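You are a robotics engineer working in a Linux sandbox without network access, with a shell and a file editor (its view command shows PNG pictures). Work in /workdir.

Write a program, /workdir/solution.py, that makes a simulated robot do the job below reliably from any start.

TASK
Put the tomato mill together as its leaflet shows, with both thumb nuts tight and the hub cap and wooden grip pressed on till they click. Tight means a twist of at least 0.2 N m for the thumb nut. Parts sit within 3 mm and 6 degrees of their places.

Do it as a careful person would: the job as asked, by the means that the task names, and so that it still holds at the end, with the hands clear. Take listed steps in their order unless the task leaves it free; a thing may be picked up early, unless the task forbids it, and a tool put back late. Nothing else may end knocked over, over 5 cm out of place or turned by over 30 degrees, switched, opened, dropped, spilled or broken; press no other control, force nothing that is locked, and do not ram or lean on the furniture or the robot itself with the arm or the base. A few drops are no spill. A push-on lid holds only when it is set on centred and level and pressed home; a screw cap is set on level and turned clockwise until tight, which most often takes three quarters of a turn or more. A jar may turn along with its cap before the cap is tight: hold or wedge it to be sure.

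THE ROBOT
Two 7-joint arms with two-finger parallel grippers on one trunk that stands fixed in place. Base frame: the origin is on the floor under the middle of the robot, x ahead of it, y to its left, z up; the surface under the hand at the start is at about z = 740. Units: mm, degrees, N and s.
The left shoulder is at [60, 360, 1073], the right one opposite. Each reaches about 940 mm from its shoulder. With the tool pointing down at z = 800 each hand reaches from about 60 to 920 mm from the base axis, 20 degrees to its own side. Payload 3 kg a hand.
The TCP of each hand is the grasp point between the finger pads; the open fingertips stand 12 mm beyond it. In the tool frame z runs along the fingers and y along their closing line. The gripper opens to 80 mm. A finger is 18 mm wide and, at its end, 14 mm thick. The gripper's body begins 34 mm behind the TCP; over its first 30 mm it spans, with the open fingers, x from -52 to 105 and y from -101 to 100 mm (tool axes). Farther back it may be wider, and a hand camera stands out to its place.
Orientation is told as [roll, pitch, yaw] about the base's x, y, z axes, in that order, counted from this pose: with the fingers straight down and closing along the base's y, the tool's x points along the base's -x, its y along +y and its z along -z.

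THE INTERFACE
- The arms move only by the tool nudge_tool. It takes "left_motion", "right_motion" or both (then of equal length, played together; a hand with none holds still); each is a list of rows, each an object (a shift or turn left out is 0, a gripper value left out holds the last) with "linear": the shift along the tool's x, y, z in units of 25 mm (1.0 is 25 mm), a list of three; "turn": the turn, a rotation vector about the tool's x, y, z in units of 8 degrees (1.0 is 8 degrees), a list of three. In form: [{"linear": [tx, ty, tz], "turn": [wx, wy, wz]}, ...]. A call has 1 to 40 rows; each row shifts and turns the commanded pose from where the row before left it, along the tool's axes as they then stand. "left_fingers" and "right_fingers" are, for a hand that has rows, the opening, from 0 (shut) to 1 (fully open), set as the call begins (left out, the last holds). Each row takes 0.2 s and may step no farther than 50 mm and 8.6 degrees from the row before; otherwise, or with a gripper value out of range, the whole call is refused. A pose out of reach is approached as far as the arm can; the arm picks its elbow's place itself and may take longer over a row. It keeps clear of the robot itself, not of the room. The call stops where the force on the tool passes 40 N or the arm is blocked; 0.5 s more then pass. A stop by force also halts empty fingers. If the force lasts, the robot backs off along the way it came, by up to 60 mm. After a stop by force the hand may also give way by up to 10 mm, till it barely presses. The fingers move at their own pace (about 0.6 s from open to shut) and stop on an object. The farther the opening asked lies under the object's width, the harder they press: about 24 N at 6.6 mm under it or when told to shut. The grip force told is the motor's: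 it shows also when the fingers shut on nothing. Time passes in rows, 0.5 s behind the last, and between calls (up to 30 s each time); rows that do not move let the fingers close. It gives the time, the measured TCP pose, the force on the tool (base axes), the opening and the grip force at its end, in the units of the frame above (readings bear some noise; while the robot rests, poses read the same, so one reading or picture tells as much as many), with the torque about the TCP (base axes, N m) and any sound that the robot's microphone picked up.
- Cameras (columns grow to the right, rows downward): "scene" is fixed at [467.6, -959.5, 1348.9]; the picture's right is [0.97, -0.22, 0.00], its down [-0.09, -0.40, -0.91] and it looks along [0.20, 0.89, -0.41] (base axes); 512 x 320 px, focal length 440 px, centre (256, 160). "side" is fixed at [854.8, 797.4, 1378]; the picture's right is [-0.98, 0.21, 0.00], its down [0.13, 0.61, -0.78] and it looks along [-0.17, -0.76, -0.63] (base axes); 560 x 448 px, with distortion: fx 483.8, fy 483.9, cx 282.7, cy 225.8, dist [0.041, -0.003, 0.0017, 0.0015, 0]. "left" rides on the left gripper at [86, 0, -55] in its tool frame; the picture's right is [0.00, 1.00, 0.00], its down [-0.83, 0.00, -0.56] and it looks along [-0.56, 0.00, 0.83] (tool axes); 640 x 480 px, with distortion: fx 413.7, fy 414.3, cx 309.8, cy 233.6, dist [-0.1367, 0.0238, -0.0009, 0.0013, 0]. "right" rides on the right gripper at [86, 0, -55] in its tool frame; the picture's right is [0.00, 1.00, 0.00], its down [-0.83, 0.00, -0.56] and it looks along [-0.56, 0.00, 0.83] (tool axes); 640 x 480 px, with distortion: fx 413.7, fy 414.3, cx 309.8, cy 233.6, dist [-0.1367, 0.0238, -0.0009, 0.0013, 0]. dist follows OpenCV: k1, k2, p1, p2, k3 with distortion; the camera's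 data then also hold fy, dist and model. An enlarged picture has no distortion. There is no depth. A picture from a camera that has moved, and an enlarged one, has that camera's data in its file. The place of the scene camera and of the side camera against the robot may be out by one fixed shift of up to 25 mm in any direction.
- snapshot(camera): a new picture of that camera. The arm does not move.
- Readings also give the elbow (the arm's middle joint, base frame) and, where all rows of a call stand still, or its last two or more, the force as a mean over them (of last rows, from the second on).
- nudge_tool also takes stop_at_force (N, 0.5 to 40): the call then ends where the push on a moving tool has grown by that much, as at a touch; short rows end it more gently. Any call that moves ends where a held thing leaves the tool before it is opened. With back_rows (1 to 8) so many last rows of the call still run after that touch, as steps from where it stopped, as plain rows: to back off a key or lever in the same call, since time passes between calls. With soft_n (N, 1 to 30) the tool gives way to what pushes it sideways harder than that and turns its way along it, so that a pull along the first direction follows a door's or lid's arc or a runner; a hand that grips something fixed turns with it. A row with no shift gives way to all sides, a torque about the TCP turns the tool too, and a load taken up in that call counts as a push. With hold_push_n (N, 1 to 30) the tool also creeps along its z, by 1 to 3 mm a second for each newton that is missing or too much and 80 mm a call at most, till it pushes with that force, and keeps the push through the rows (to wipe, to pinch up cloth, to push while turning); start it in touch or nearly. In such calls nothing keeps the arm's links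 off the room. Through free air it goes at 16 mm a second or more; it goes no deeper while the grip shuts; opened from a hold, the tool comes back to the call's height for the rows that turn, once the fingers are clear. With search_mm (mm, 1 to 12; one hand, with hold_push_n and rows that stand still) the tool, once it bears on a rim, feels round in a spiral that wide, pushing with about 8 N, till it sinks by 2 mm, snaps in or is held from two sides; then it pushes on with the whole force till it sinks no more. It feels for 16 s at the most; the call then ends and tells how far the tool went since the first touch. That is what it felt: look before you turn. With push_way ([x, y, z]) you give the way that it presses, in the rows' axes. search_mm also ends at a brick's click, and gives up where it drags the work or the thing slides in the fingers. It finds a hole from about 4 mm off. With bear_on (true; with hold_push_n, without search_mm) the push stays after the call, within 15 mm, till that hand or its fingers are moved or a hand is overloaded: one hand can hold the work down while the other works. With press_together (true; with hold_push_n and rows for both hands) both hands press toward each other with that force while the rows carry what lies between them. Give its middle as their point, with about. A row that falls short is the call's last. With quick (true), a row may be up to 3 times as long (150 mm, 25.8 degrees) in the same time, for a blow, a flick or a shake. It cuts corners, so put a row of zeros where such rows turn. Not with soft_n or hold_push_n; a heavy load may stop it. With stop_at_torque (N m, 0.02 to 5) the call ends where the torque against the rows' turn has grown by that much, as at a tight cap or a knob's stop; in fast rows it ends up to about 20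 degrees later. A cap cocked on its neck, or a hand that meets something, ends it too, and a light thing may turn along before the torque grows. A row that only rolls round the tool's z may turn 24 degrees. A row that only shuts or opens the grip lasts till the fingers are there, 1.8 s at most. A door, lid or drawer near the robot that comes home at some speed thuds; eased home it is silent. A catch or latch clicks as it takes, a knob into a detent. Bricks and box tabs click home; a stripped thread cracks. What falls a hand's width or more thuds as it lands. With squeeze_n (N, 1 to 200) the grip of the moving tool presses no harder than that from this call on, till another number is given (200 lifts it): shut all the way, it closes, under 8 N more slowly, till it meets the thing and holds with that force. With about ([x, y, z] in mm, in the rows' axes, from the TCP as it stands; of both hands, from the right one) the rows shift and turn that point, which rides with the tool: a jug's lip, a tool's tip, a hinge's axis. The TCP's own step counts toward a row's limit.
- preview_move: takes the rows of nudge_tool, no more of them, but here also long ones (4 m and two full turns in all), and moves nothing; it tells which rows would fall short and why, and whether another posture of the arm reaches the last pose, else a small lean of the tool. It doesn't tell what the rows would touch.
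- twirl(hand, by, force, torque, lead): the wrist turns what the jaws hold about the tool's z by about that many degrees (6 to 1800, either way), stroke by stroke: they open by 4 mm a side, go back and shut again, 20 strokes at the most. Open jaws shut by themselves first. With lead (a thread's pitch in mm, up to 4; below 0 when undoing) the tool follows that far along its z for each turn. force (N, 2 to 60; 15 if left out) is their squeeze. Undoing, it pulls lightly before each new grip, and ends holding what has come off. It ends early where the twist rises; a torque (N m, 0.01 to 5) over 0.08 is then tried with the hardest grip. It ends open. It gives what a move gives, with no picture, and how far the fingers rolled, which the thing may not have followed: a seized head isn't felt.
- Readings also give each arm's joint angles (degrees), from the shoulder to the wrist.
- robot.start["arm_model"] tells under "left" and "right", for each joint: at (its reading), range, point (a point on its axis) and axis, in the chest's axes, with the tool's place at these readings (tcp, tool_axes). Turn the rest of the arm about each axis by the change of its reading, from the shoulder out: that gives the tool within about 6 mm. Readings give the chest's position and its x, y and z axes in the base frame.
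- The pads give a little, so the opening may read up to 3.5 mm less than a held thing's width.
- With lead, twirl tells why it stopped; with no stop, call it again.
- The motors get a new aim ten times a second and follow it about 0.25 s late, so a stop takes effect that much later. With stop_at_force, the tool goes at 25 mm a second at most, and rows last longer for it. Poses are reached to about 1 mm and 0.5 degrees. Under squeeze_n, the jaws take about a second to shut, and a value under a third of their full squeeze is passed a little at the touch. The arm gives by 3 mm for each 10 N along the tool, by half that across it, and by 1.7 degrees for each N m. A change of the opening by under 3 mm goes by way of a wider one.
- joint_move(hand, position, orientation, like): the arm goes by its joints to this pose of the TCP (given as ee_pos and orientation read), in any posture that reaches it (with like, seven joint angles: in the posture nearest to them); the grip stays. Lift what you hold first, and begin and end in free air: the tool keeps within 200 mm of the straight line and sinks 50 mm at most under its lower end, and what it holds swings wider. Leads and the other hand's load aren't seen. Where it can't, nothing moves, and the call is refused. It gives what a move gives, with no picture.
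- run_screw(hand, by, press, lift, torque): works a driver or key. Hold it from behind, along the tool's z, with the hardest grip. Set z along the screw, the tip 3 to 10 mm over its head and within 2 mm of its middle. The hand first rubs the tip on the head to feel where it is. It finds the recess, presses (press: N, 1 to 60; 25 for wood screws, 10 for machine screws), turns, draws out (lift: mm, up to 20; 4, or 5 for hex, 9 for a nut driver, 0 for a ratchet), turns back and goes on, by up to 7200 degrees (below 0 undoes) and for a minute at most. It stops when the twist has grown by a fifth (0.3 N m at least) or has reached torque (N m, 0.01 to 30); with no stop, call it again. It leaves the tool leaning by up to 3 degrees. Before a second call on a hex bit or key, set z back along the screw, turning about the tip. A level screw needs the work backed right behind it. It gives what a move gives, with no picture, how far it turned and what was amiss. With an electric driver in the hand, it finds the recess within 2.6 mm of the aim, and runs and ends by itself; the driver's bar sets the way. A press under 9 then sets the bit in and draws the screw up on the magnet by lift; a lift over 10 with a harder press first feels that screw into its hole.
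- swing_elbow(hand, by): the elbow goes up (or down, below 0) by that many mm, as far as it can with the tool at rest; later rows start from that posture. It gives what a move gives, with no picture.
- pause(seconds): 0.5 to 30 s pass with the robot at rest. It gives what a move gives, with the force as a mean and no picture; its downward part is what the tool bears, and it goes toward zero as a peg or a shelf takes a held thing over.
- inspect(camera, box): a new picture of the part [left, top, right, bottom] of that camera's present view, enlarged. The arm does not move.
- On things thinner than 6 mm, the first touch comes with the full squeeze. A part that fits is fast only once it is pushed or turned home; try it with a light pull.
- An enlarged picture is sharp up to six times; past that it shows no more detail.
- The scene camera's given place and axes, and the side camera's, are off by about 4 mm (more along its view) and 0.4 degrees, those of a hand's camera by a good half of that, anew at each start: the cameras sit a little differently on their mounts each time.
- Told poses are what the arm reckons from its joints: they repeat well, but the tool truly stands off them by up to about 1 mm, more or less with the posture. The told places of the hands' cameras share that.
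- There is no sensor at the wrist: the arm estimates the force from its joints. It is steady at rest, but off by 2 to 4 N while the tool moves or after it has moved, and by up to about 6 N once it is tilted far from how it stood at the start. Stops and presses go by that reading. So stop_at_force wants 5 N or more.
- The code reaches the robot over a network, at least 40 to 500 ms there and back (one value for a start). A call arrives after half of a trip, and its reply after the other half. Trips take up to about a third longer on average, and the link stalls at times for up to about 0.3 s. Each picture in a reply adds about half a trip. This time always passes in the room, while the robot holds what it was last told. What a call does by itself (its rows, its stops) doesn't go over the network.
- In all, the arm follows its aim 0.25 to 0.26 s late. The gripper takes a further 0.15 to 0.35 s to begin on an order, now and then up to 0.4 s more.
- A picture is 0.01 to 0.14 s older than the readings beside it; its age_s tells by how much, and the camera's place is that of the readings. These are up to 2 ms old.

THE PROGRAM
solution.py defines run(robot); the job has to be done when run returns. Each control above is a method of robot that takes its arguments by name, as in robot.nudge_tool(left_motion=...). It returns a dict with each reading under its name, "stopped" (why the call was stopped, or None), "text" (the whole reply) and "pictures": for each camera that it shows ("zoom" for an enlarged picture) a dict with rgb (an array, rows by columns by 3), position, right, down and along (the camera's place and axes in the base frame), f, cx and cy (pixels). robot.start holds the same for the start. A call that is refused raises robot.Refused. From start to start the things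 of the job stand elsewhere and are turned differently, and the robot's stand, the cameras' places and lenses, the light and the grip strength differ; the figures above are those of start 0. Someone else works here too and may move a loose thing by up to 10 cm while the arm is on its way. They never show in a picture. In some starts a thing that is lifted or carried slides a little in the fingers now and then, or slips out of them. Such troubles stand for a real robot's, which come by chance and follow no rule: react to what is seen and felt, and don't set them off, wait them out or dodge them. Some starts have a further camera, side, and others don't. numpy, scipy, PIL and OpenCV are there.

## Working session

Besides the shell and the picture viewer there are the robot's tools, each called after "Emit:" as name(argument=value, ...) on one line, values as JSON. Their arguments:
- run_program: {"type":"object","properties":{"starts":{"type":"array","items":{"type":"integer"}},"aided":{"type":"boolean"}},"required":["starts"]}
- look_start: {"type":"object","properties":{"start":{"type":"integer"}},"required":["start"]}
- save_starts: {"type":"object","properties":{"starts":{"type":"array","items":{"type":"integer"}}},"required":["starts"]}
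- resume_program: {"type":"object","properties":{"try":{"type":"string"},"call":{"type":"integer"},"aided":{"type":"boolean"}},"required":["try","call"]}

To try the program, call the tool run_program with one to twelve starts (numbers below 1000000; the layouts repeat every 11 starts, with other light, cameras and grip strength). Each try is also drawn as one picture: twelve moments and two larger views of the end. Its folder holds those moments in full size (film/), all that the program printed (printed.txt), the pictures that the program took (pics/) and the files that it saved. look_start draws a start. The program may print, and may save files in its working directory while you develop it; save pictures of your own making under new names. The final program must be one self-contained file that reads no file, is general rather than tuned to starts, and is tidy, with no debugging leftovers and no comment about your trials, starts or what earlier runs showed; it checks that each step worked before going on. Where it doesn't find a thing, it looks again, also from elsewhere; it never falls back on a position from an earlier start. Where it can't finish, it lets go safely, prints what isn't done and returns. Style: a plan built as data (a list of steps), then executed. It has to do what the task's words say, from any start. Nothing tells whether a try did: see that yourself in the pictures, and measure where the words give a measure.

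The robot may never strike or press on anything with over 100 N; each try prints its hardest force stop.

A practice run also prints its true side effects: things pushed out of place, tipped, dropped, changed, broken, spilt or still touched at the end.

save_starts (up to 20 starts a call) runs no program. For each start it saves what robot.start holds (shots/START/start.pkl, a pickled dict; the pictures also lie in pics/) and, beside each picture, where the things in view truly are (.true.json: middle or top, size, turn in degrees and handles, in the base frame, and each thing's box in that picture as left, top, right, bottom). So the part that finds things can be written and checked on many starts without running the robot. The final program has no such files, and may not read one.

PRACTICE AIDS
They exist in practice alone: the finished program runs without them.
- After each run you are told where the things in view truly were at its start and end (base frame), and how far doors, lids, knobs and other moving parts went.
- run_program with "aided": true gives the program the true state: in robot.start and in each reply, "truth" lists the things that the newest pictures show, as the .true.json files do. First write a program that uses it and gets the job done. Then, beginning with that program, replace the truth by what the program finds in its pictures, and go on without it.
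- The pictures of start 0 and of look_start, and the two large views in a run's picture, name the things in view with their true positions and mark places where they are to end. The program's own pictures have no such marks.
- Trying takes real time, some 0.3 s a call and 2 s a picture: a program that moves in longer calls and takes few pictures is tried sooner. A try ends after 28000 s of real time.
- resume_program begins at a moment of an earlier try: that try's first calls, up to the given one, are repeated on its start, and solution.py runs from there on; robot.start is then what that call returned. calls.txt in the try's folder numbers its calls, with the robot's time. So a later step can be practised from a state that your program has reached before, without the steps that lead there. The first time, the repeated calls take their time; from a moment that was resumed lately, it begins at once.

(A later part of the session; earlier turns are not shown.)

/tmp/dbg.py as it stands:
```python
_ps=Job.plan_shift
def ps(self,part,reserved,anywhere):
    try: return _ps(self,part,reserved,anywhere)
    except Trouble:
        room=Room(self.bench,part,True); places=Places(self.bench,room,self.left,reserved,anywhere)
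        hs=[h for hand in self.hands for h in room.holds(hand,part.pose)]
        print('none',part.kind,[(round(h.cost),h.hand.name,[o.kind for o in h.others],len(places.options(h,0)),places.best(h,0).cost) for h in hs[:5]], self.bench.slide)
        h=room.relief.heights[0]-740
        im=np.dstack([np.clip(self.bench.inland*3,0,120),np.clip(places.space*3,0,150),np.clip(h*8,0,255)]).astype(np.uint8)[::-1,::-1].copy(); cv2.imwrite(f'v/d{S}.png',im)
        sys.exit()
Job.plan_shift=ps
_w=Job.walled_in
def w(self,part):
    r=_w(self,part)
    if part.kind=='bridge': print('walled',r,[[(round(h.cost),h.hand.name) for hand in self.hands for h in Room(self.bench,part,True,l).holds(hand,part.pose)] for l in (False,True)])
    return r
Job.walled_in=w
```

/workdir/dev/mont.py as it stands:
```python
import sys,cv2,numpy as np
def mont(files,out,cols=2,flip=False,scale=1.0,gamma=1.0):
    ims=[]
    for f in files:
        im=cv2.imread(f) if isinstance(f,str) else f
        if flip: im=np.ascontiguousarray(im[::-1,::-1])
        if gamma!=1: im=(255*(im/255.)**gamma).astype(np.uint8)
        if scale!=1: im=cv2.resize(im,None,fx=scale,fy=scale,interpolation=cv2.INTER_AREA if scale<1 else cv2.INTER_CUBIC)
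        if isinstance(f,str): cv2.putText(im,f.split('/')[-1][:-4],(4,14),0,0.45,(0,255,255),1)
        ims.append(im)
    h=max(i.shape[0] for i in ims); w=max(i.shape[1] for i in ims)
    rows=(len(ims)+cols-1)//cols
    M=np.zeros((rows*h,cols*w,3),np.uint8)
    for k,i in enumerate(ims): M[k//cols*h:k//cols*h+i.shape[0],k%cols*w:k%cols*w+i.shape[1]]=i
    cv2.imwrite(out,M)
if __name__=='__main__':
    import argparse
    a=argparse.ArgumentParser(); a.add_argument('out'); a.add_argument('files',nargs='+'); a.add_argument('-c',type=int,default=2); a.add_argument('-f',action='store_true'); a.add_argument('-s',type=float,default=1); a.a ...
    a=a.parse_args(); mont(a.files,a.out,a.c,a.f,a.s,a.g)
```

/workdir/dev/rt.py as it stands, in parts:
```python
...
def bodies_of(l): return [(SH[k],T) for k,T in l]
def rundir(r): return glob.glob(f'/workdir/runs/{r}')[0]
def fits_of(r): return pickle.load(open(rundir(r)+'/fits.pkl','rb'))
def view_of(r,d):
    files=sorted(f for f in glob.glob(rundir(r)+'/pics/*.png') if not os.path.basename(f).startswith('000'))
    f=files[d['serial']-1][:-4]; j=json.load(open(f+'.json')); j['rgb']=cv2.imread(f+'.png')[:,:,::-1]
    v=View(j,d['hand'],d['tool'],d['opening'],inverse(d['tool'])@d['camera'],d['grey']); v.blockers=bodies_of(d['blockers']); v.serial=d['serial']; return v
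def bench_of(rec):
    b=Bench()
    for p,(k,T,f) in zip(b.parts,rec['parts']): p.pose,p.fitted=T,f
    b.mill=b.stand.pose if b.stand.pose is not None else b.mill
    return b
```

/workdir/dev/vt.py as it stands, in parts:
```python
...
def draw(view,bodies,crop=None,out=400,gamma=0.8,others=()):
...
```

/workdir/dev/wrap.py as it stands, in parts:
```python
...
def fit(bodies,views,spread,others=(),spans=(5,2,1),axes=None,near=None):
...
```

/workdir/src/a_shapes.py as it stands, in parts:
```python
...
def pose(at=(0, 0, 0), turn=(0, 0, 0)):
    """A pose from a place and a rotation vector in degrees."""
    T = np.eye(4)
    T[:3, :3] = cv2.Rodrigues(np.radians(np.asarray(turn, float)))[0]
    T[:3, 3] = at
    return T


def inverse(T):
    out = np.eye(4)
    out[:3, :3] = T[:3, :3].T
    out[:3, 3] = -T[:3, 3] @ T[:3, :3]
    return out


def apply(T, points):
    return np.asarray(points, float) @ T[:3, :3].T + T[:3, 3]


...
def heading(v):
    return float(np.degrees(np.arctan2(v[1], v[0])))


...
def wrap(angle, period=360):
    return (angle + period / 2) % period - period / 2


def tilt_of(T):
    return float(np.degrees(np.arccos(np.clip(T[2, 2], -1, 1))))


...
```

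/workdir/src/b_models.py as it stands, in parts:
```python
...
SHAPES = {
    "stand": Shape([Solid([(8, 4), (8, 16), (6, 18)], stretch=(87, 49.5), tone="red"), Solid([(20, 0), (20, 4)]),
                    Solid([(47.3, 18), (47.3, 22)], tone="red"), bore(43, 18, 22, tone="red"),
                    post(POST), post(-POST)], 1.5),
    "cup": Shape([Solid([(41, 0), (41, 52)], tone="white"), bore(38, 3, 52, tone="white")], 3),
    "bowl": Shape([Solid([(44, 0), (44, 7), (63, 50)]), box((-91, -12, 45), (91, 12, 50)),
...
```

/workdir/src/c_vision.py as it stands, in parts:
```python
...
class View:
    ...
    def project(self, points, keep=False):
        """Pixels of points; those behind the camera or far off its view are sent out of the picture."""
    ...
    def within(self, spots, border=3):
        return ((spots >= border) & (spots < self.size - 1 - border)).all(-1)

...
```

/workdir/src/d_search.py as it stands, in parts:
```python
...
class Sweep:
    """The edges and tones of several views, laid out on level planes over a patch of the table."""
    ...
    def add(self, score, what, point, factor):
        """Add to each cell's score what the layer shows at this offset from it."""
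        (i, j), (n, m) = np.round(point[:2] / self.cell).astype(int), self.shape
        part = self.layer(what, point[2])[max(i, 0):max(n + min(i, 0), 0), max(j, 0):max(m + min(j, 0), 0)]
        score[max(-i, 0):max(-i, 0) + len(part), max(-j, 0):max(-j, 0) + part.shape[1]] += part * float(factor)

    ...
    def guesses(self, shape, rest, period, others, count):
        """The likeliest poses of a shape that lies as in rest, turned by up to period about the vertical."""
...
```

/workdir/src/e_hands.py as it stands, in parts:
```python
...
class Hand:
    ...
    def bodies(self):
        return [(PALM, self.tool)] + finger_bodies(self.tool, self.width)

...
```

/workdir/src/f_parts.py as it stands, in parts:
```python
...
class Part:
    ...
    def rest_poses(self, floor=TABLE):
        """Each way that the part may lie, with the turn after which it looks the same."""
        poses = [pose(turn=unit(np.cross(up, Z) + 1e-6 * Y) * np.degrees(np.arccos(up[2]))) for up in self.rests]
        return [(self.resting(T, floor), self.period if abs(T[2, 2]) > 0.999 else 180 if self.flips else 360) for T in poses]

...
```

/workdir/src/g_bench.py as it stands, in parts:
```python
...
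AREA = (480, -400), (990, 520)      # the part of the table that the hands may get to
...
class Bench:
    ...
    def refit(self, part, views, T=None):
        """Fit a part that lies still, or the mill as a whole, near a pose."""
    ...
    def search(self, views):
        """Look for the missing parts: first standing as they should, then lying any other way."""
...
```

```bash
cd /workdir && cat dev/rt.py dev/vt.py | head -70; grep -h "slipped" -B3 runs/018_start*/log.txt | grep -v "^--" | cut -c1-200 | sed -E 's/ +/ /g'
```

```text
exec(open('/workdir/dev/vt.py').read())
SH=dict(SHAPES,FINGER=FINGER,PALM=PALM)
def bodies_of(l): return [(SH[k],T) for k,T in l]
def rundir(r): return glob.glob(f'/workdir/runs/{r}')[0]
def fits_of(r): return pickle.load(open(rundir(r)+'/fits.pkl','rb'))
def view_of(r,d):
    files=sorted(f for f in glob.glob(rundir(r)+'/pics/*.png') if not os.path.basename(f).startswith('000'))
    f=files[d['serial']-1][:-4]; j=json.load(open(f+'.json')); j['rgb']=cv2.imread(f+'.png')[:,:,::-1]
    v=View(j,d['hand'],d['tool'],d['opening'],inverse(d['tool'])@d['camera'],d['grey']); v.blockers=bodies_of(d['blockers']); v.serial=d['serial']; return v
def bench_of(rec):
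    b=Bench()
    for p,(k,T,f) in zip(b.parts,rec['parts']): p.pose,p.fitted=T,f
    b.mill=b.stand.pose if b.stand.pose is not None else b.mill
    return b
import sys,json,glob,os,time,pickle
src=''.join(open(f).read() for f in sorted(glob.glob('/workdir/src/[a-z]_*.py')))
exec(compile(src,'src','exec'))
sys.path.insert(0,'/workdir/dev')
from mont import mont
R0=np.diag([-1.,1.,-1.])
def loadview(path,hand,opening,mount=CAMERA,grey=None):
    j=json.load(open(path+'.json')); j['rgb']=cv2.imread(path+'.png')[:,:,::-1]
    C=np.eye(4); U,_,V=np.linalg.svd(np.array([j['right'],j['down'],j['along']]).T); C[:3,:3]=U@V; C[:3,3]=j['position']
    told=CAMERA.copy(); told[:3,3]={'left':(85.8,0,-54.2),'right':(85.7,0,-53.3)}[hand]
    v=View(j,hand,C@inverse(told),opening,mount,grey)
    if grey is None: v.grey=np.array([118,114,104.])
    return v
def draw(view,bodies,crop=None,out=400,gamma=0.8,others=()):
    im=(255*(view.image/255)**gamma).astype(np.uint8)[:,:,::-1].copy(); allp=[]
    for shape,T in bodies:
        p,w=shape.outline(apply(inverse(T),view.eye)); p=apply(T,p); p=p[view.sees(p,list(bodies)+list(others))]; allp.append(view.project(p))
    allp=np.vstack(allp)
    if len(allp)==0: return np.zeros((out,out,3),np.uint8)
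    lo,hi=allp.min(0),allp.max(0); c=(lo+hi)/2; h=max(hi-lo)/2*1.15+4
    s=out/(2*h); M=np.array([[-s,0,out/2+s*c[0]],[0,-s,out/2+s*c[1]]])
    im=cv2.warpAffine(im,M,(out,out),flags=cv2.INTER_CUBIC)
    for q in allp@M[:,:2].T+M[:,2]: cv2.circle(im,(int(q[0]*16),int(q[1]*16)),12,(0,255,0),-1,cv2.LINE_AA,4)
    return im
def survey(s,h): return [f[:-4] for f in sorted(glob.glob(f'/workdir/runs/008_start{s}/pics/*_{h}.png'))[1:3]]
def drawfingers(v,m):
    im=(255*(v.image/255)**.6).astype(np.uint8)[:,:,::-1].copy(); im=cv2.resize(im,None,fx=2,fy=2,interpolation=cv2.INTER_CUBIC); v.mount_at(m)
    for a,b in FINGER_EDGES:
        for s in (1,-1):
            p=(np.linspace(a,b,10)+(0,v.opening/2,0))*(1,s,1)
            for q in (v.project(apply(v.tool,p))+0.5)*2-0.5: cv2.circle(im,(int(q[0]*16),int(q[1]*16)),16,(0,255,0),-1,cv2.LINE_AA,4)
    return np.hstack([im[640:,60:380],im[640:,860:1180]])
KIND={'mill stand':'stand','catch cup':'cup','mill bowl':'bowl','sieve disc':'sieve','paddle spindle':'spindle','steel spring':'spring','bridge bar':'bridge','spacer sleeve':'sleeve','crank arm':'crank','thumb nut':'nut','hub cap':'cap','wooden grip':'grip'}
def truepose(t):
    k=KIND[t['name']]; T=pose((t['centre'][0],t['centre'][1],t['foot_top_z'][0]),(0,0,t['yaw']))
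    if k=='crank': T=T@pose((-22,0,0))
    if k=='spindle': T=T@pose((3.2,2.9,0))
    return k,T
def truths(s):
    out={}
    for f in glob.glob(f'/workdir/shots/{s}/pics/*.true.json'):
        for t in json.load(open(f))['things']:
            if t['name'] in KIND: out[(t['name'],tuple(t['centre']))]=truepose(t)
    return sorted(out.values(),key=lambda x:(x[0],x[1][1,3]))
def surveyviews(s):
    views=[]
    for h in ('left','right'):
        vs=[loadview(p,h,79.9) for p in survey(s,h)]; m,f=find_mount(vs)
        for v in vs: v.mount_at(m); v.mount=m; v.mscore=f
        views+=vs
    return views
def mounts0():
    v=surveyviews(0); return {'left':v[0].mount,'right':v[2].mount}
def spindlefix(T): return T
def sviews(s):
    vs=surveyviews(s)
 173.9 #66 fit47 see_held bowl ['l19'] e0.29 c0.85 s0.72 d (-0.5,0.1,2.0) (-0.2,1.8,-0.2) mid (884.7,350.2,769.7) y87.9 t2.1 TRUE (882,349,776) y-94.0 t1 z(749,804)
 173.9 #66 > set_down left 
 176.8 #67 . l 39 (770.0,307.7,919.6) (-23.4,-0.1,67.3) F (0.8,1.6,-1.1) w 0.0 STOP stopped in row 11 (left hand): the held thing left the tool; the commanded pose is now the measured one 
 176.8 #67 TROUBLE the bowl slipped out of the fingers
 766.3 #430 . l 4 {'stop_at_force': 9} (590.7,-16.7,753.8) (0.2,0.0,-91.0) F (1.2,0.1,3.5) w 41.9 
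 767.7 #431 . l 3 {'left_fingers': 0.0} (590.7,-16.8,753.8) (0.2,-0.1,-91.0) F (-0.4,0.6,6.3) w 27.8 
 768.7 #432 . l 2 (590.8,-16.8,767.3) (0.2,0.0,-91.0) F (1.5,0.4,1.1) w 0.0 
 768.7 #432 TROUBLE the bridge slipped out of the fingers
 143.3 #64 . l 4 {'stop_at_force': 9} (634.1,259.4,790.2) (0.0,-0.1,-74.8) F (0.2,-0.5,0.7) w 16.8 
 145.1 #65 . l 3 {'left_fingers': 0.0} (634.1,259.7,790.2) (-0.1,-0.1,-74.8) F (0.4,0.3,0.3) w 4.3 
 147.5 #66 . l 2 (633.2,259.6,805.0) (-0.1,-0.1,-74.8) F (-0.9,1.6,1.0) w 0.0 STOP stopped in row 2 (left hand): the held thing left the tool; the commanded pose is now the measured one 
 147.5 #66 TROUBLE the cup slipped out of the fingers
 378.2 #167 > set_down right 
 382.1 #168 . r 13 (691.2,-69.9,778.2) (-0.3,38.4,174.7) F (0.1,-0.3,-2.2) w 10.8 
 383.3 #169 . r 1 (691.1,-69.0,776.6) (0.1,38.0,175.0) F (-0.4,-1.0,-0.5) w 0.0 STOP stopped in row 1 (right hand): the held thing left the tool; the commanded pose is now the measured one 
 383.3 #169 TROUBLE the sieve slipped out of the fingers
 831.6 #416 . l 4 {'stop_at_force': 9} (640.8,263.1,753.8) (0.2,0.0,-89.9) F (-0.9,-0.6,-0.1) w 41.9 
 833.5 #417 . l 3 {'left_fingers': 0.0} (640.6,263.1,753.9) (0.2,0.0,-89.9) F (0.4,-1.1,1.1) w 27.9 
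 834.7 #418 . l 2 (640.5,263.1,768.1) (0.2,-0.1,-89.8) F (0.7,-0.3,1.5) w 7.4 
 834.7 #418 TROUBLE the bridge slipped out of the fingers
 587.8 #292 fit313 see_held spring ['l81'] e0.71 c0.88 s0.66 d (0.8,0.1,4.7) (0.2,-0.8,0.0) mid (720.0,-49.7,774.6) y-0.2 t0.8 TRUE (719,-50,775) y-89.0 t1 z(754,795)
 587.8 #292 fit314 see_held spring ['l81'] e0.59 c0.88 s0.69 d (-0.2,-0.2,0.9) (-0.1,0.7,0.0) mid (719.6,-49.9,765.8) y-0.2 t0.7 TRUE (719,-50,775) y-89.0 t1 z(754,795)
 591.4 #293 . l 16 (741.8,10.1,952.0) (-0.4,-0.7,-2.0) F (0.3,-0.4,2.6) w 0.0 STOP stopped in row 11 (left hand): the held thing left the tool; the commanded pose is now the measured one 
 591.4 #293 TROUBLE the spring slipped out of the fingers
```

```bash
cd /workdir && cat >> dev/rt.py <<'E'
import re
def truths_of(r):
    out={}
    for l in open(rundir(r)+'/log.txt'):
        m=re.search(r' fit(\d+) .*TRUE \(([-\d,]+)\) y([-\d.]+) t(\d+)',l)
        if m: out[int(m[1])]=(np.array(m[2].split(','),float),float(m[3]),int(m[4]))
    return out
E
cat > dev/v11.py <<'E'
exec(open('/workdir/dev/rt.py').read())
ims=[]
for s in range(1,9):
    r=f'018_start{s}'; F=fits_of(r); Tt=truths_of(r); n=0; seen=set()
    for i,f in enumerate(F):
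        if f['who'] in('line_up','refit') and f.get('up')!='recheck' and f['bodies'][0][0]=='bowl' and i in Tt and f['who'] not in seen:
            seen.add(f['who'])
            vs=[view_of(r,d) for d in f['views']]; T=f['result'][0]; oth=bodies_of(f['others']); c,y,t=Tt[i]
            out=[wrap(heading(T[:3,0])-y,180)]
            for v in (vs,vs[:1]):
                near=lambda p:np.linalg.norm(apply(inverse(T),p)[:,:2],axis=1)>65
                e=fit([(SHAPES['bowl'],T)],v,(0.4,0.4,0.4,0.3,0.3,4),oth,(7,2,1),T,near)
                out+=[wrap(heading(e.pose[:3,0])-y,180),e.edges]
            print(s,f['who'],np.round(out,2))
            if s in(4,1,6): ims+=[draw(v,[(SHAPES['bowl'],T)],out=480,others=oth) for v in vs]
cv2.imwrite('v/a.png',mont(ims,3))
E
export OMP_NUM_THREADS=1 OPENBLAS_NUM_THREADS=1; cat dev/mont.py; python3 dev/v11.py
```

```text
import sys,cv2,numpy as np
def mont(files,out,cols=2,flip=False,scale=1.0,gamma=1.0):
    ims=[]
    for f in files:
        im=cv2.imread(f) if isinstance(f,str) else f
        if flip: im=np.ascontiguousarray(im[::-1,::-1])
        if gamma!=1: im=(255*(im/255.)**gamma).astype(np.uint8)
        if scale!=1: im=cv2.resize(im,None,fx=scale,fy=scale,interpolation=cv2.INTER_AREA if scale<1 else cv2.INTER_CUBIC)
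        if isinstance(f,str): cv2.putText(im,f.split('/')[-1][:-4],(4,14),0,0.45,(0,255,255),1)
        ims.append(im)
    h=max(i.shape[0] for i in ims); w=max(i.shape[1] for i in ims)
    rows=(len(ims)+cols-1)//cols
    M=np.zeros((rows*h,cols*w,3),np.uint8)
    for k,i in enumerate(ims): M[k//cols*h:k//cols*h+i.shape[0],k%cols*w:k%cols*w+i.shape[1]]=i
    cv2.imwrite(out,M)
if __name__=='__main__':
    import argparse
    a=argparse.ArgumentParser(); a.add_argument('out'); a.add_argument('files',nargs='+'); a.add_argument('-c',type=int,default=2); a.add_argument('-f',action='store_true'); a.add_argument('-s',type=float,default=1); a.add_argument('-g',type=float,default=1)
    a=a.parse_args(); mont(a.files,a.out,a.c,a.f,a.s,a.g)
1 refit [-0.18  0.46  0.67  0.46  0.67]
1 line_up [-0.76  0.15  0.72 -0.31  0.8 ]
2 refit [0.45 0.29 0.81 0.29 0.81]
2 line_up [0.86 1.04 0.63 1.19 0.89]
3 refit [0.03 0.08 0.74 0.08 0.74]
3 line_up [-0.26  0.19  0.72 -0.23  0.85]
4 refit [0.2  0.18 0.79 0.18 0.79]
4 line_up [-2.56  0.53  0.6   2.62  0.73]
5 refit [-0.65  5.41  0.22  5.41  0.22]
5 line_up [0.18 0.23 0.65 0.14 0.83]
6 refit [ 0.28 -0.07  0.64 -0.07  0.64]
6 line_up [0.5  0.67 0.63 0.62 0.77]
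7 refit [-0.1   0.24  0.68  0.24  0.68]
7 line_up [-0.11  0.29  0.65 -0.58  0.74]
8 refit [-0.   -0.08  0.79 -0.08  0.79]
8 line_up [-0.53  0.29  0.76  1.27  0.88]Traceback (most recent call last):
  File "/workdir/dev/v11.py", line 16, in <module>
    cv2.imwrite('v/a.png',mont(ims,3))
                          ~~~~^^^^^^^
  File "/workdir/dev/mont.py", line 15, in mont
    cv2.imwrite(out,M)
    ~~~~~~~~~~~^^^^^^^
cv2.error: OpenCV(4.12.0) :-1: error: (-5:Bad argument) in function 'imwrite'
> Overload resolution failed:
>  - Expected 'filename' to be a str or path-like object
>  - Expected 'filename' to be a str or path-like object
```

```bash
cd /workdir && sed -i "s/cv2.imwrite('v\/a.png',mont(ims,3))/mont(ims,'v\/a.png',3)/; s/if s in(4,1,6)/if s in(4,5)/" dev/v11.py && export OMP_NUM_THREADS=1 OPENBLAS_NUM_THREADS=1; python3 dev/v11.py >/dev/null
```

```text
(no output)
```

View /workdir/v/a.png

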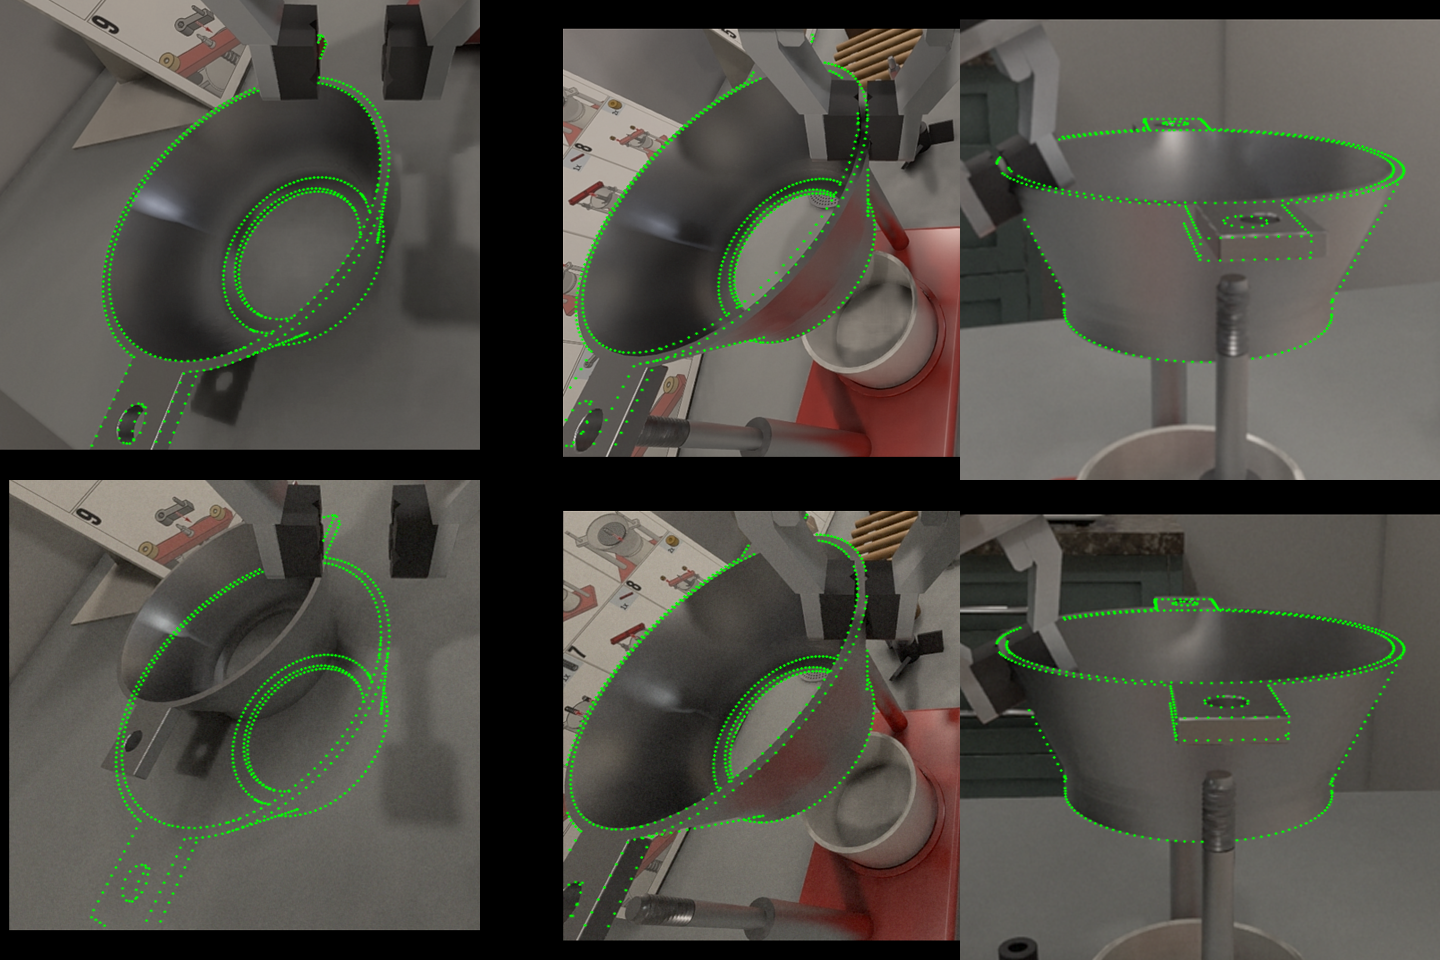

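```bash
cd /workdir && grep -n "search" runs/018_start6/log.txt | tail -4; grep -h "search.*stand" runs/018_start*/log.txt | grep -v "\[1, 2, 3, 4\]" | head; cat > dev/v12.py <<'E'
exec(open('/workdir/dev/rt.py').read())
r='018_start6'; F=fits_of(r)
rec=[f for f in F if f['who']=='search' and f['missing']==['spring']][0]
vs=[view_of(r,d) for d in rec['views']]; b=bench_of(rec); sp=[p for p in b.parts if p.kind=='spring'][0]; found=sp.pose; sp.pose=None
sw=Sweep(vs,*AREA,1.5); ims=[]
for rest,period in sp.rest_poses():
    for score,T in sw.guesses(sp.shape,rest,period,b.bodies(),8):
        res=b.refit(sp,vs,T); print(np.round(apply(res.pose,sp.shape.middle)),round(tilt_of(res.pose)),'%.2f e%.2f c%.2f s%.2f'%(score,*res[1:]))
for v in vs:
    for P in ([695,-35,750],[567,443,750]):
        c=v.project(np.array(P,float))
        if v.within(c):
            M=np.array([[5,0,200-5*c[0]],[0,5,200-5*c[1]]]); ims.append(cv2.warpAffine(v.image[:,:,::-1].astype(np.uint8),M,(400,400),flags=cv2.INTER_CUBIC))
mont(ims,'v/a.png',4)
E
export OMP_NUM_THREADS=1 OPENBLAS_NUM_THREADS=1; python3 dev/v12.py
```

```text
22:  16.0 #10   search spring [1, 2, 3, 4] (565.8,444.8,750.0) y-0 t90
67:  96.1 #39   search spring [9, 10, 11, 12] (803.5,-145.5,760.3) y0 t0
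596: 605.9 #302   search spring [82, 83, 84, 85] (567.6,442.3,750.0) y2 t90
612: 644.4 #314   search spring [87, 88, 89, 90] (566.0,445.4,750.1) y-165 t90
 924.5 #535   search stand [142, 143, 144, 145] NOT FOUND
 953.6 #545   search stand [142, 143, 144, 145, 146, 147, 148, 149] NOT FOUND
 976.0 #555   search stand [150, 151, 152, 153] NOT FOUND
1005.8 #565   search stand [150, 151, 152, 153, 154, 155, 156, 157] NOT FOUND
[ 888. -266.  760.] 0 0.55 e0.30 c0.64 s0.70
[ 880. -291.  760.] 0 0.54 e0.23 c0.59 s0.69
[622. 165. 760.] 0 0.51 e0.25 c0.87 s1.00
[ 804. -146.  760.] 0 0.51 e0.44 c0.89 s0.79
[ 865. -266.  760.] 0 0.46 e0.31 c0.57 s0.73
[555. 452. 760.] 0 0.45 e0.32 c0.87 s0.91
[775. 470. 760.] 0 0.44 e0.31 c0.89 s0.75
[966. 159. 760.] 0 0.44 e0.34 c0.67 s0.69
[566. 445. 750.] 90 0.81 e0.58 c0.87 s0.59
[754. 467. 750.] 91 0.75 e0.53 c0.87 s0.65
[768. 481. 750.] 90 0.68 e0.54 c0.89 s0.65
[536. 293. 750.] 90 0.65 e0.62 c0.93 s0.46
[ 734. -234.  750.] 89 0.65 e0.31 c0.61 s0.67
[ 869. -276.  750.] 90 0.64 e0.54 c0.54 s0.62
[ 896. -293.  750.] 89 0.64 e0.38 c0.70 s0.67
[536. 283. 750.] 90 0.64 e0.56 c0.93 s0.46
```

View /workdir/v/a.png

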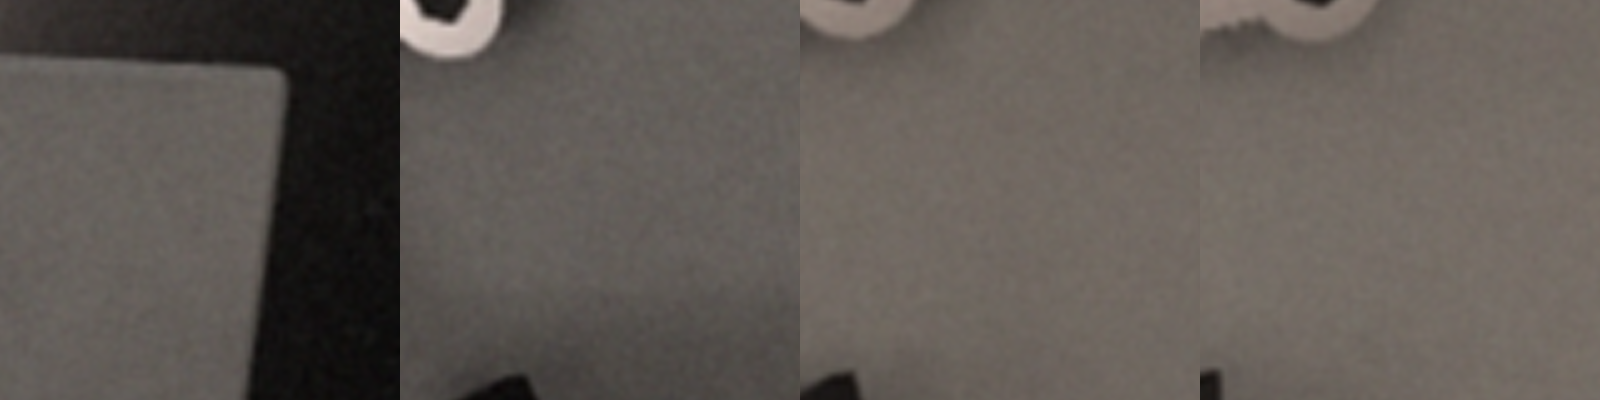

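```bash
cd /workdir && cat > dev/v12.py <<'E'
exec(open('/workdir/dev/rt.py').read())
r='018_start6'; F=fits_of(r); ims=[]
recs=[f for f in F if f['who']=='search']
def crop(v,P,k=5):
    c=v.project(np.array(P,float))
    if v.within(c):
        M=np.array([[k,0,160-k*c[0]],[0,k,160-k*c[1]]]); ims.append(cv2.warpAffine((255*(v.image[:,:,::-1]/255)**.8).astype(np.uint8),M,(320,320),flags=cv2.INTER_CUBIC))
for d in recs[0]['views']: crop(view_of(r,d),(804,-146,760))
for d in recs[-1]['views']: crop(view_of(r,d),(695,-35,750))
for s in (1,2,6,8):
  r=f'018_start{s}'; F=fits_of(r); n=0
  for f in F:
    if f['who'] in('refit','line_up') and f.get('up')!='recheck' and f['bodies'][0][0]=='spring' and f['result'][2]>.5 and (f['who']=='refit' or s==2) and n<2+(s==2):
        v=view_of(r,f['views'][-1]); n+=1; T=f['result'][0]; crop(v,apply(T,(0,0,20)),320/(60*v.focal[0]/np.linalg.norm(v.eye-T[:3,3])))
mont(ims[:15],'v/a.png',5)
E
export OMP_NUM_THREADS=1 OPENBLAS_NUM_THREADS=1; python3 dev/v12.py
```

```text
(no output)
```

View /workdir/v/a.png

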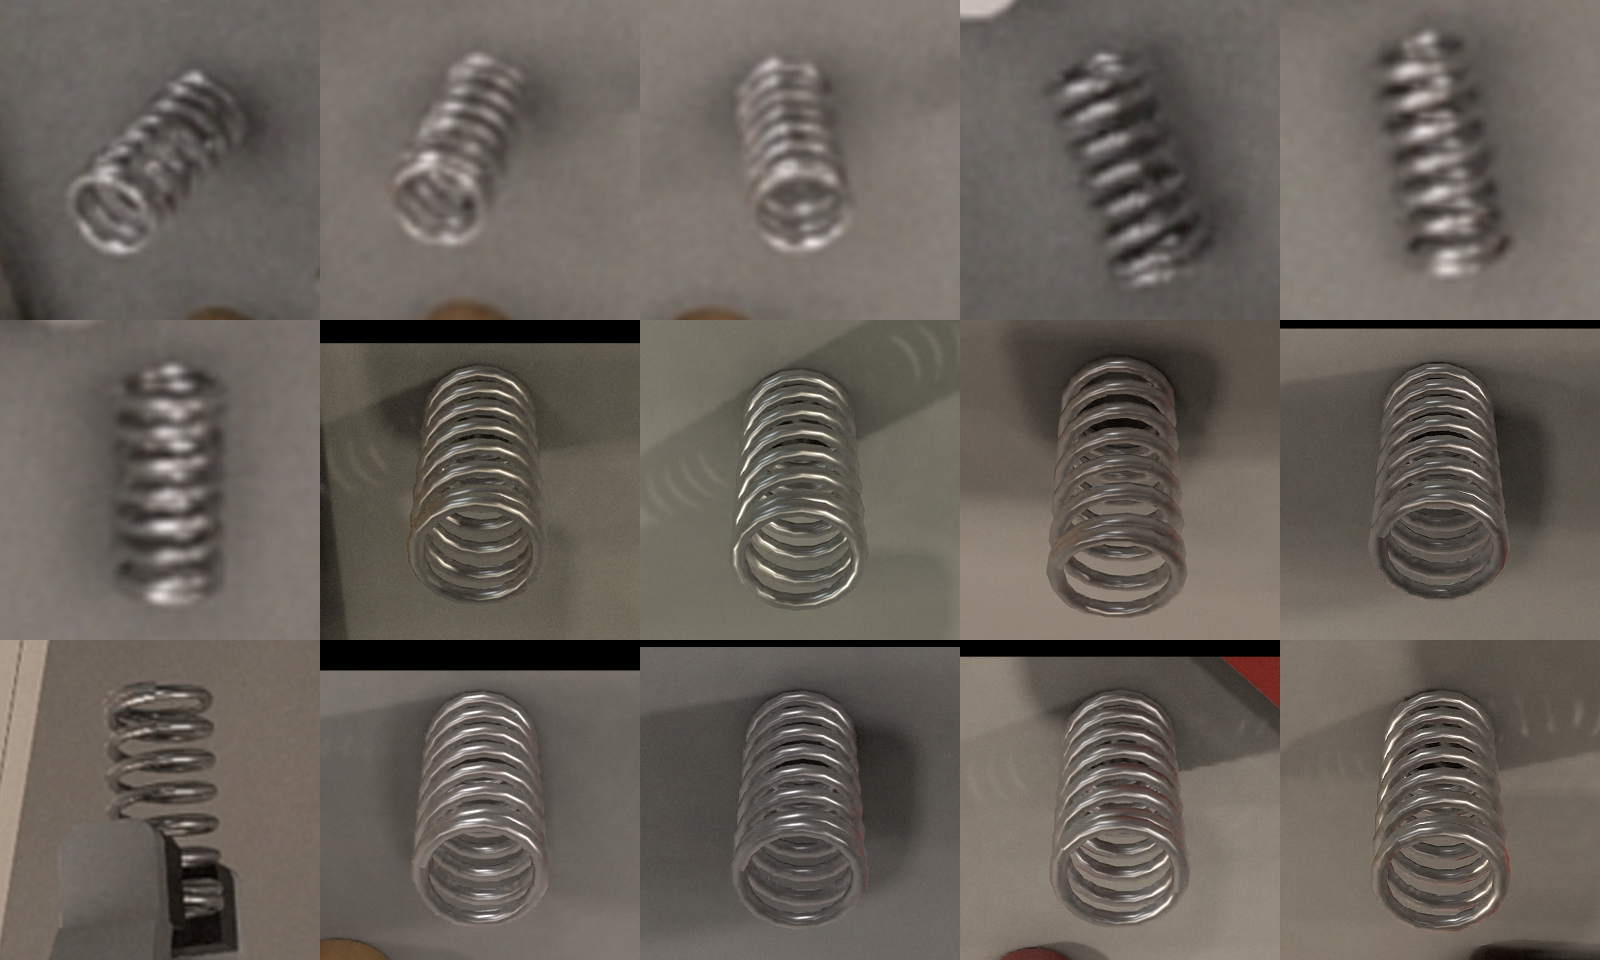

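```bash
cd /workdir && cat > dev/q.py <<'E'
import sys,re,glob,collections,numpy as np
D=collections.defaultdict(list)
for f in sorted(glob.glob(f'/workdir/runs/{sys.argv[1]}*/log.txt')):
    prev=None
    for l in open(f):
        m=re.search(r'#(\d+) +fit\d+ (\w+) +(\w*?) ?([a-z]+[+~]*) \[(.*?)\] e([\d.]+) c([\d.]+) s([\d.]+).* t([\d.]+)( TRUE|$| $)',l)
        if not m: continue
        if len(sys.argv)>2 and float(l[:7])>float(sys.argv[2]): break
        who=m[3] or m[2]; k=m[4]; q=float(m[6])*min(1,float(m[7])/.3); key=(who,k)
        if who=='views_of': key=(who+m[5][1],k)
        if who in('see_held','confirm','drag') and prev==(m[1],key): D[key][-1]=max(D[key][-1],q)
        else: D[key].append(q)
        prev=(m[1],key)
for who in sorted({k[0] for k in D}):
    if who in('recheck',): continue
    print(who,'; '.join('%s %s'%(k,'/'.join('%d'%(100*x) for x in sorted(v)[:3]+[np.median(v)])) for (w,k),v in sorted(D.items()) if w==who))
E
python3 dev/q.py 018 680
```

```text
confirm bowl 56/57/59/61; bridge 69/69; cup 62/63/63/64; sieve 64/68/68/68; sleeve 67/70/72/77; spindle 55/56/56/56; spring 55/55/56/55
drag stand 59/59/61/62
line_up bowl 16/18/18/62; bridge 75/76/80/76; cup 42/51/52/62; nut 57/61/59; sieve 66/66/69/77; sleeve 60/64/65/71; spindle 51/53/54/56; spring 45/45/47/56
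look_close bowl 22/37/43/61; bridge 4/75/77/80; crank 71/71; cup 36/53/65/68; grip 69/74/71; nut 78/78; sieve 56/60/67/77; sleeve 82/86/86/89; spindle 16/54/57/61; spring 41/57/59/64; stand 52/53/54/57
see_held bowl 19/19/24/72; bridge 79/84/84/86; crank 66/66; cup 37/46/48/64; grip 85/86/85; nut 83/86/86/86; sieve 73/75/75/80; sleeve 67/74/74/83; spindle 59/60/60/63; spring 57/57/60/66
views_ofl bowl 48/50/54/74; bowl+ 43/49/49/56; bowl~ 53/55/55/63; sieve 59/61/62/67; sieve+ 50/52/54/59; sieve~ 63/64/64/68; spindle 32/45/49/57; spindle+ 35/46/47/56; spindle~ 44/51/55/62; stand 55/56/56/61; stand+ 0/44/46/54; stand~ 0/56/59/75
views_ofr bowl+ 50/51/51/57; bowl~ 62/63/63/70; sieve+ 52/52/53/57; sieve~ 61/67/73/79; spindle+ 33/40/45/50; spindle~ 28/43/48/55; stand 46/49/49/52; stand+ 43/44/47/54; stand~ 38/39/40/61
```

```bash
cd /workdir && cat dev/mock.py; cat dev/mk.sh; sed -n 70,100p dev/vt.py
```

```text
# kinematic mock: vision replaced by truth; checks planner + job logic, counts time, flags collisions
exec(open('/workdir/dev/vt.py').read())
import traceback
S=int(sys.argv[1]); OPT=sys.argv[2:]
rng=np.random.default_rng(S)
start=pickle.load(open(f'/workdir/shots/{S}/start.pkl','rb'))
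WORLD=[[k,T.copy(),False] for k,T in truths(S)]
cache=f'/workdir/dev/cache_{S}.pkl'
if not os.path.exists(cache):
    vs=sviews(S); b=Bench(); b.search(vs); b.read_table(vs); pickle.dump((b.inland,b.clutter),open(cache,'wb'))
INLAND,CLUTTER=pickle.load(open(cache,'rb'))
class Refused(Exception): pass
class Robot:
    Refused=Refused
    def __init__(s):
        s.start=start; s.t=0; s.calls=0; s.pics=0; s.T={}; s.w={}; s.held={}; s.heard=''
        for h in ('left','right'):
            s.T[h]=Hand(s,h,start).tool; s.w[h]=79.9; s.held[h]=None
    def reply(s,**k):
        s.calls+=1; s.t+=0.8
        r={'stopped':None,'text':'','time_s':s.t}
        for h in s.T:
            r[h+'_ee_pos']=np.round(s.T[h][:3,3],1).tolist(); r[h+'_orientation']=np.round(Rotation.from_matrix((s.T[h]@inverse(DOWN))[:3,:3]).as_euler('xyz',degrees=True),1).tolist(); r[h+'_width']=s.w[h]; r[h+'_force']=[0,0,0]; r[h+'_torque']=[0,0,0]
        r.update(k); return r
    def walk(s,h,rows):
        T=s.T[h]
        for r in rows:
            T=T@pose(25*np.array(r.get('linear',(0,0,0))),8*np.array(r.get('turn',(0,0,0)))); yield T
    def support(s,w):
        k,T,_=w; st=next(x for x in WORLD if x[0]=='stand')[1]
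        for step in PLAN[1:]:
            if step.kind==k:
                g=next(x for x in WORLD if x[0]==step.guide)
                seat=g[1]@pose(step.at); base=T if T[2,2]>0 else Part(k).turned_over(T)
                if (g[2] or step.guide=='stand') and flat((seat-base)[:3,3])<4: return seat[2,3]+(7 if k=='nut' else 0),True
        return TABLE,False
    def preview_move(s,**k):
        h=[x for x in k if x.endswith('_motion')][0][:-7]; H=Hand(s,h,start)
        return s.reply(text='would fall short' if any(np.isinf(H.strain(T)) for T in s.walk(h,k[h+'_motion'])) else 'ok')
    def nudge_tool(s,**k):
        stopped=None; extra={}; n=0
        for h in ('left','right'):
            rows=k.get(h+'_motion')
            if rows is None: continue
            assert 1<=len(rows)<=40
            for r in rows:
                if np.linalg.norm(r['linear'])*25>50 or np.linalg.norm(r['turn'])*8>8.6: raise Refused('row too long %s'%r)
            if h+'_fingers' in k:
                want=80*k[h+'_fingers']; assert 0<=want<=80
                if s.held[h] and want>s.w[h]:
                    w=s.held[h][0]; s.held[h]=None; z,seat=s.support(w); P=Part(w[0])
                    if not seat:
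                        up=max(P.rests+[-Z]*P.flips,key=lambda u:(w[1][:3,:3]@u)[2]) if not(P.period==0 and abs(w[1][2,2])<.5) else None
                        if up is not None: w[1]=nudged(w[1],turn=turn_of(tipped(w[1][:3,:3]@up,Z,180)))
                    drop=P.shape.bottom(w[1])-z
                    if drop>2 and w[0]!='spring': print('   !! dropped',w[0],round(drop,1))
                    w[1]=P.resting(w[1],z); w[2]=seat
                if want==0 and not s.held[h]:
                    best=min(WORLD,key=lambda w:np.linalg.norm(apply(w[1],SHAPES[w[0]].cloud)-s.T[h][:3,3],axis=1).min()+(8 if w[0]=='stand' else 0)-(4 if SHAPES[w[0]].radius<30 else 0))
                    s.held[h]=(best,inverse(s.T[h])@best[1]); s.w[h]=Part(best[0]).width or 4.3
                elif not s.held[h]: s.w[h]=want
            H=Hand(s,h,start); prev=s.T[h]; m=0
            for i,T in enumerate(s.walk(h,rows)):
                m+=max(0.2,np.linalg.norm((T-prev)[:3,3])/25 if 'stop_at_force' in k else 0); prev=T
                if s.held[h]:
                    w,g=s.held[h]; z,seat=s.support([w[0],T@g,0]); low=SHAPES[w[0]].bottom(T@g)
                    if low<z-(1.0 if 'stop_at_force' in k else 0.8) and w[0]!='stand':
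                        if 'stop_at_force' in k:
                            T=raised(T,z-low); stopped='touch'
                            if w[0] in('cap','grip') and seat: extra['heard']='snap'
                        else: print('   !! rams',w[0],round(z-low,1))
                    w[1]=T@g
                    if 'slip' in OPT and w[0]!='stand' and not seat and 'stop_at_force' not in k and len(rows)>4 and rng.random()<0.008:
                        P=Part(w[0]); R,_=P.rest_poses()[rng.integers(len(P.rests))]
                        for tr in range(200):
                            U=pose((*(w[1][:2,3]+rng.normal(0,20+tr/3,2)),0),(0,0,rng.uniform(0,360)))@R
                            if Relief(np.vstack([apply(x[1],SHAPES[x[0]].cloud) for x in WORLD if x is not w])).gap(P.points(U)*(1,1,0)+TABLE*Z,4)>-1: break
                        w[1]=U; s.held[h]=None; s.w[h]=0; stopped='the held thing left the tool'; print('   ** slip',w[0],U[:3,3].round(),U[2,2].round())
                elif 'stop_at_force' in k and T[2,3]<770.2 and flat((T-next(x for x in WORLD if x[0]=='stand')[1])[:3,3])<50:
                    T=raised(T,770.2-T[2,3]); stopped='touch'
                s.T[h]=T
                if np.isinf(H.strain(T)): print('   !! strain',h,T[:3,3].round(),round(yaw_of(T)),round(180-tilt_of(T)))
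                s.collide(h)
                if stopped: break
            n=max(n,m)
        s.t+=n
        return s.reply(stopped=stopped,**extra)
    def collide(s,h):
        pts=apply(s.T[h],hand_points(s.w[h])); held=s.held[h][0] if s.held[h] else None
        o='left' if h=='right' else 'right'
        if np.linalg.norm((s.T[h]-s.T[o])[:3,3])<500 and cKDTree(apply(s.T[o],hand_points(s.w[o]))).query(pts[::3],distance_upper_bound=30)[0].min()<25: print('   !! hands close',h)
        if pts[:,2].min()<TABLE: print('   !! hand in table',h)
        pts=pts[pts[:,2]<TABLE+200]
        for w in WORLD:
            if w is held or not len(pts): continue
            d=SHAPES[w[0]].depth(apply(inverse(w[1]),pts)).max()
            if d>0.7: print('   !! hand',h,'hits',w[0],round(d,1),s.T[h][:3,3].round())
            if held and flat((w[1]-held[1])[:3,3])<200:
                d=SHAPES[w[0]].depth(apply(inverse(w[1])@held[1],SHAPES[held[0]].cloud)).max()
                if d>(3.5 if w[2] or w[0]=='stand' else 1) and not w[2]&(held[0]=='stand'): print('   !! held',held[0],'hits',w[0],round(d,1),s.T[h][:3,3].round())
    def pic(s,name,camera):
        s.pics+=1; return s.reply(pictures={name:dict(start['pictures'][camera])})
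    def snapshot(s,camera): return s.pic(camera,camera)
    def inspect(s,camera,box):
        assert 0<=box[0]<box[2]<=640 and 0<=box[1]<box[3]<=480,box
        return s.pic('zoom',camera)
    def pause(s,seconds): s.t+=seconds; return s.reply()
    def twirl(s,hand,by,force,torque,lead=0):
        w=min([x for x in WORLD if x[0]=='nut'],key=lambda x:flat((x[1]-s.T[hand])[:3,3])); d=min(by/360*1.25,w[1][2,3]-902); w[1]=raised(w[1],-d); s.T[hand]=raised(s.T[hand],-d); s.t+=60*d/6; s.w[hand]=41
        return s.reply(stopped='tight: the twist reached' if d<by/360*1.25-.01 else None,**{'fingers rolled':d/1.25*360,'strokes':3})
def fit(bodies,views,spread,others=(),spans=(5,2,1),axes=None,near=None):
    shape,T=bodies[0]; k=next(k for k in SHAPES if SHAPES[k] is shape); P=Part(k); best=(1e9,None)
    for w in WORLD:
        if w[0]==k:
            for U in [w[1]]+[P.turned_over(w[1])]*P.flips:
                if P.period: U=min([U@pose(turn=(0,0,a)) for a in range(0,360,P.period)],key=lambda V:np.linalg.norm((V-T)[:3,:3]))
                else: U=nudged(T,(U-T)[:3,3],turn_of(tipped(T[:3,2],U[:3,2],180)))
                e=np.abs(P.points(U)-P.points(T)).max()
                if e<best[0]: best=e,U
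    if best[0]>3+spans[0]*1.5: return Fit(T,0.1,0.1,0.8)
    return Fit(nudged(best[1],rng.normal(0,.1,3)),0.8-0.01*best[0],0.8,0.8)
def search(b,views):
    for part in b.missing():
        for w in WORLD:
            if w[0]==part.kind and not any(q.kind==w[0] and flat(q.middle()-apply(w[1],q.shape.middle))<8 for q in b.known()):
                if w[1][2,2]<-.99 and part.flips: w[1]=part.turned_over(w[1])
                b.put(part,w[1].copy()); break
Bench.search=search
def read_table(b,views): b.inland,b.clutter=INLAND,CLUTTER
Bench.read_table=read_table
def find_mount(views): return CAMERA,1
robot=Robot()
def trace(name):
    f=getattr(Job,name)
    def g(self,*a,**k):
        t,c=robot.t,time.process_time()
        try: return f(self,*a,**k)
        finally:
            d=[x.kind if hasattr(x,'kind') else x.name for x in a if hasattr(x,'kind') or hasattr(x,'name')]
            hand=a[0] if a and isinstance(a[0],Hand) else a[1].hand if name=='pick' else self.left; d+=[hand.name]
            print('%6.0f %-10s %s  %.0fs cpu %.1f  tool %s yaw %.0f lean %.0f'%(t,name,d,robot.t-t,time.process_time()-c,hand.aim[:3,3].round(),hand.yaw(hand.aim),180-tilt_of(hand.aim)))
    setattr(Job,name,g)
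for n in (['pick','set_down','drag','bring_on','carry_out','survey'] if 'v' in OPT else []): trace(n)
if "d" in OPT: exec(open("/tmp/dbg.py").read())
run(robot)
print('START',S,'time %.0f calls %d pics %d cpu %.0f'%(robot.t,robot.calls,robot.pics,time.process_time()),'fitted',sum(w[2] for w in WORLD))
export OMP_NUM_THREADS=1 OPENBLAS_NUM_THREADS=1
cd /workdir; opt=$1; shift
echo "$@" | tr ' ' '\n' | xargs -P2 -I{} sh -c "timeout 500 python3 dev/mock.py {} v $opt > mk/{}.txt 2>&1"
for i in "$@"; do echo "== $i: moves $(grep -c set_down mk/$i.txt): $(grep -B1 set_down mk/$i.txt | grep pick | sed "s/.*\['\(.*\)', '\(.\).*'\].*/\1-\2/" | tr '\n' ' ')"; grep -v '^ *[0-9]' mk/$i.txt | uniq | cut -c1-150 | grep -v 'put together' | head -14; done
```

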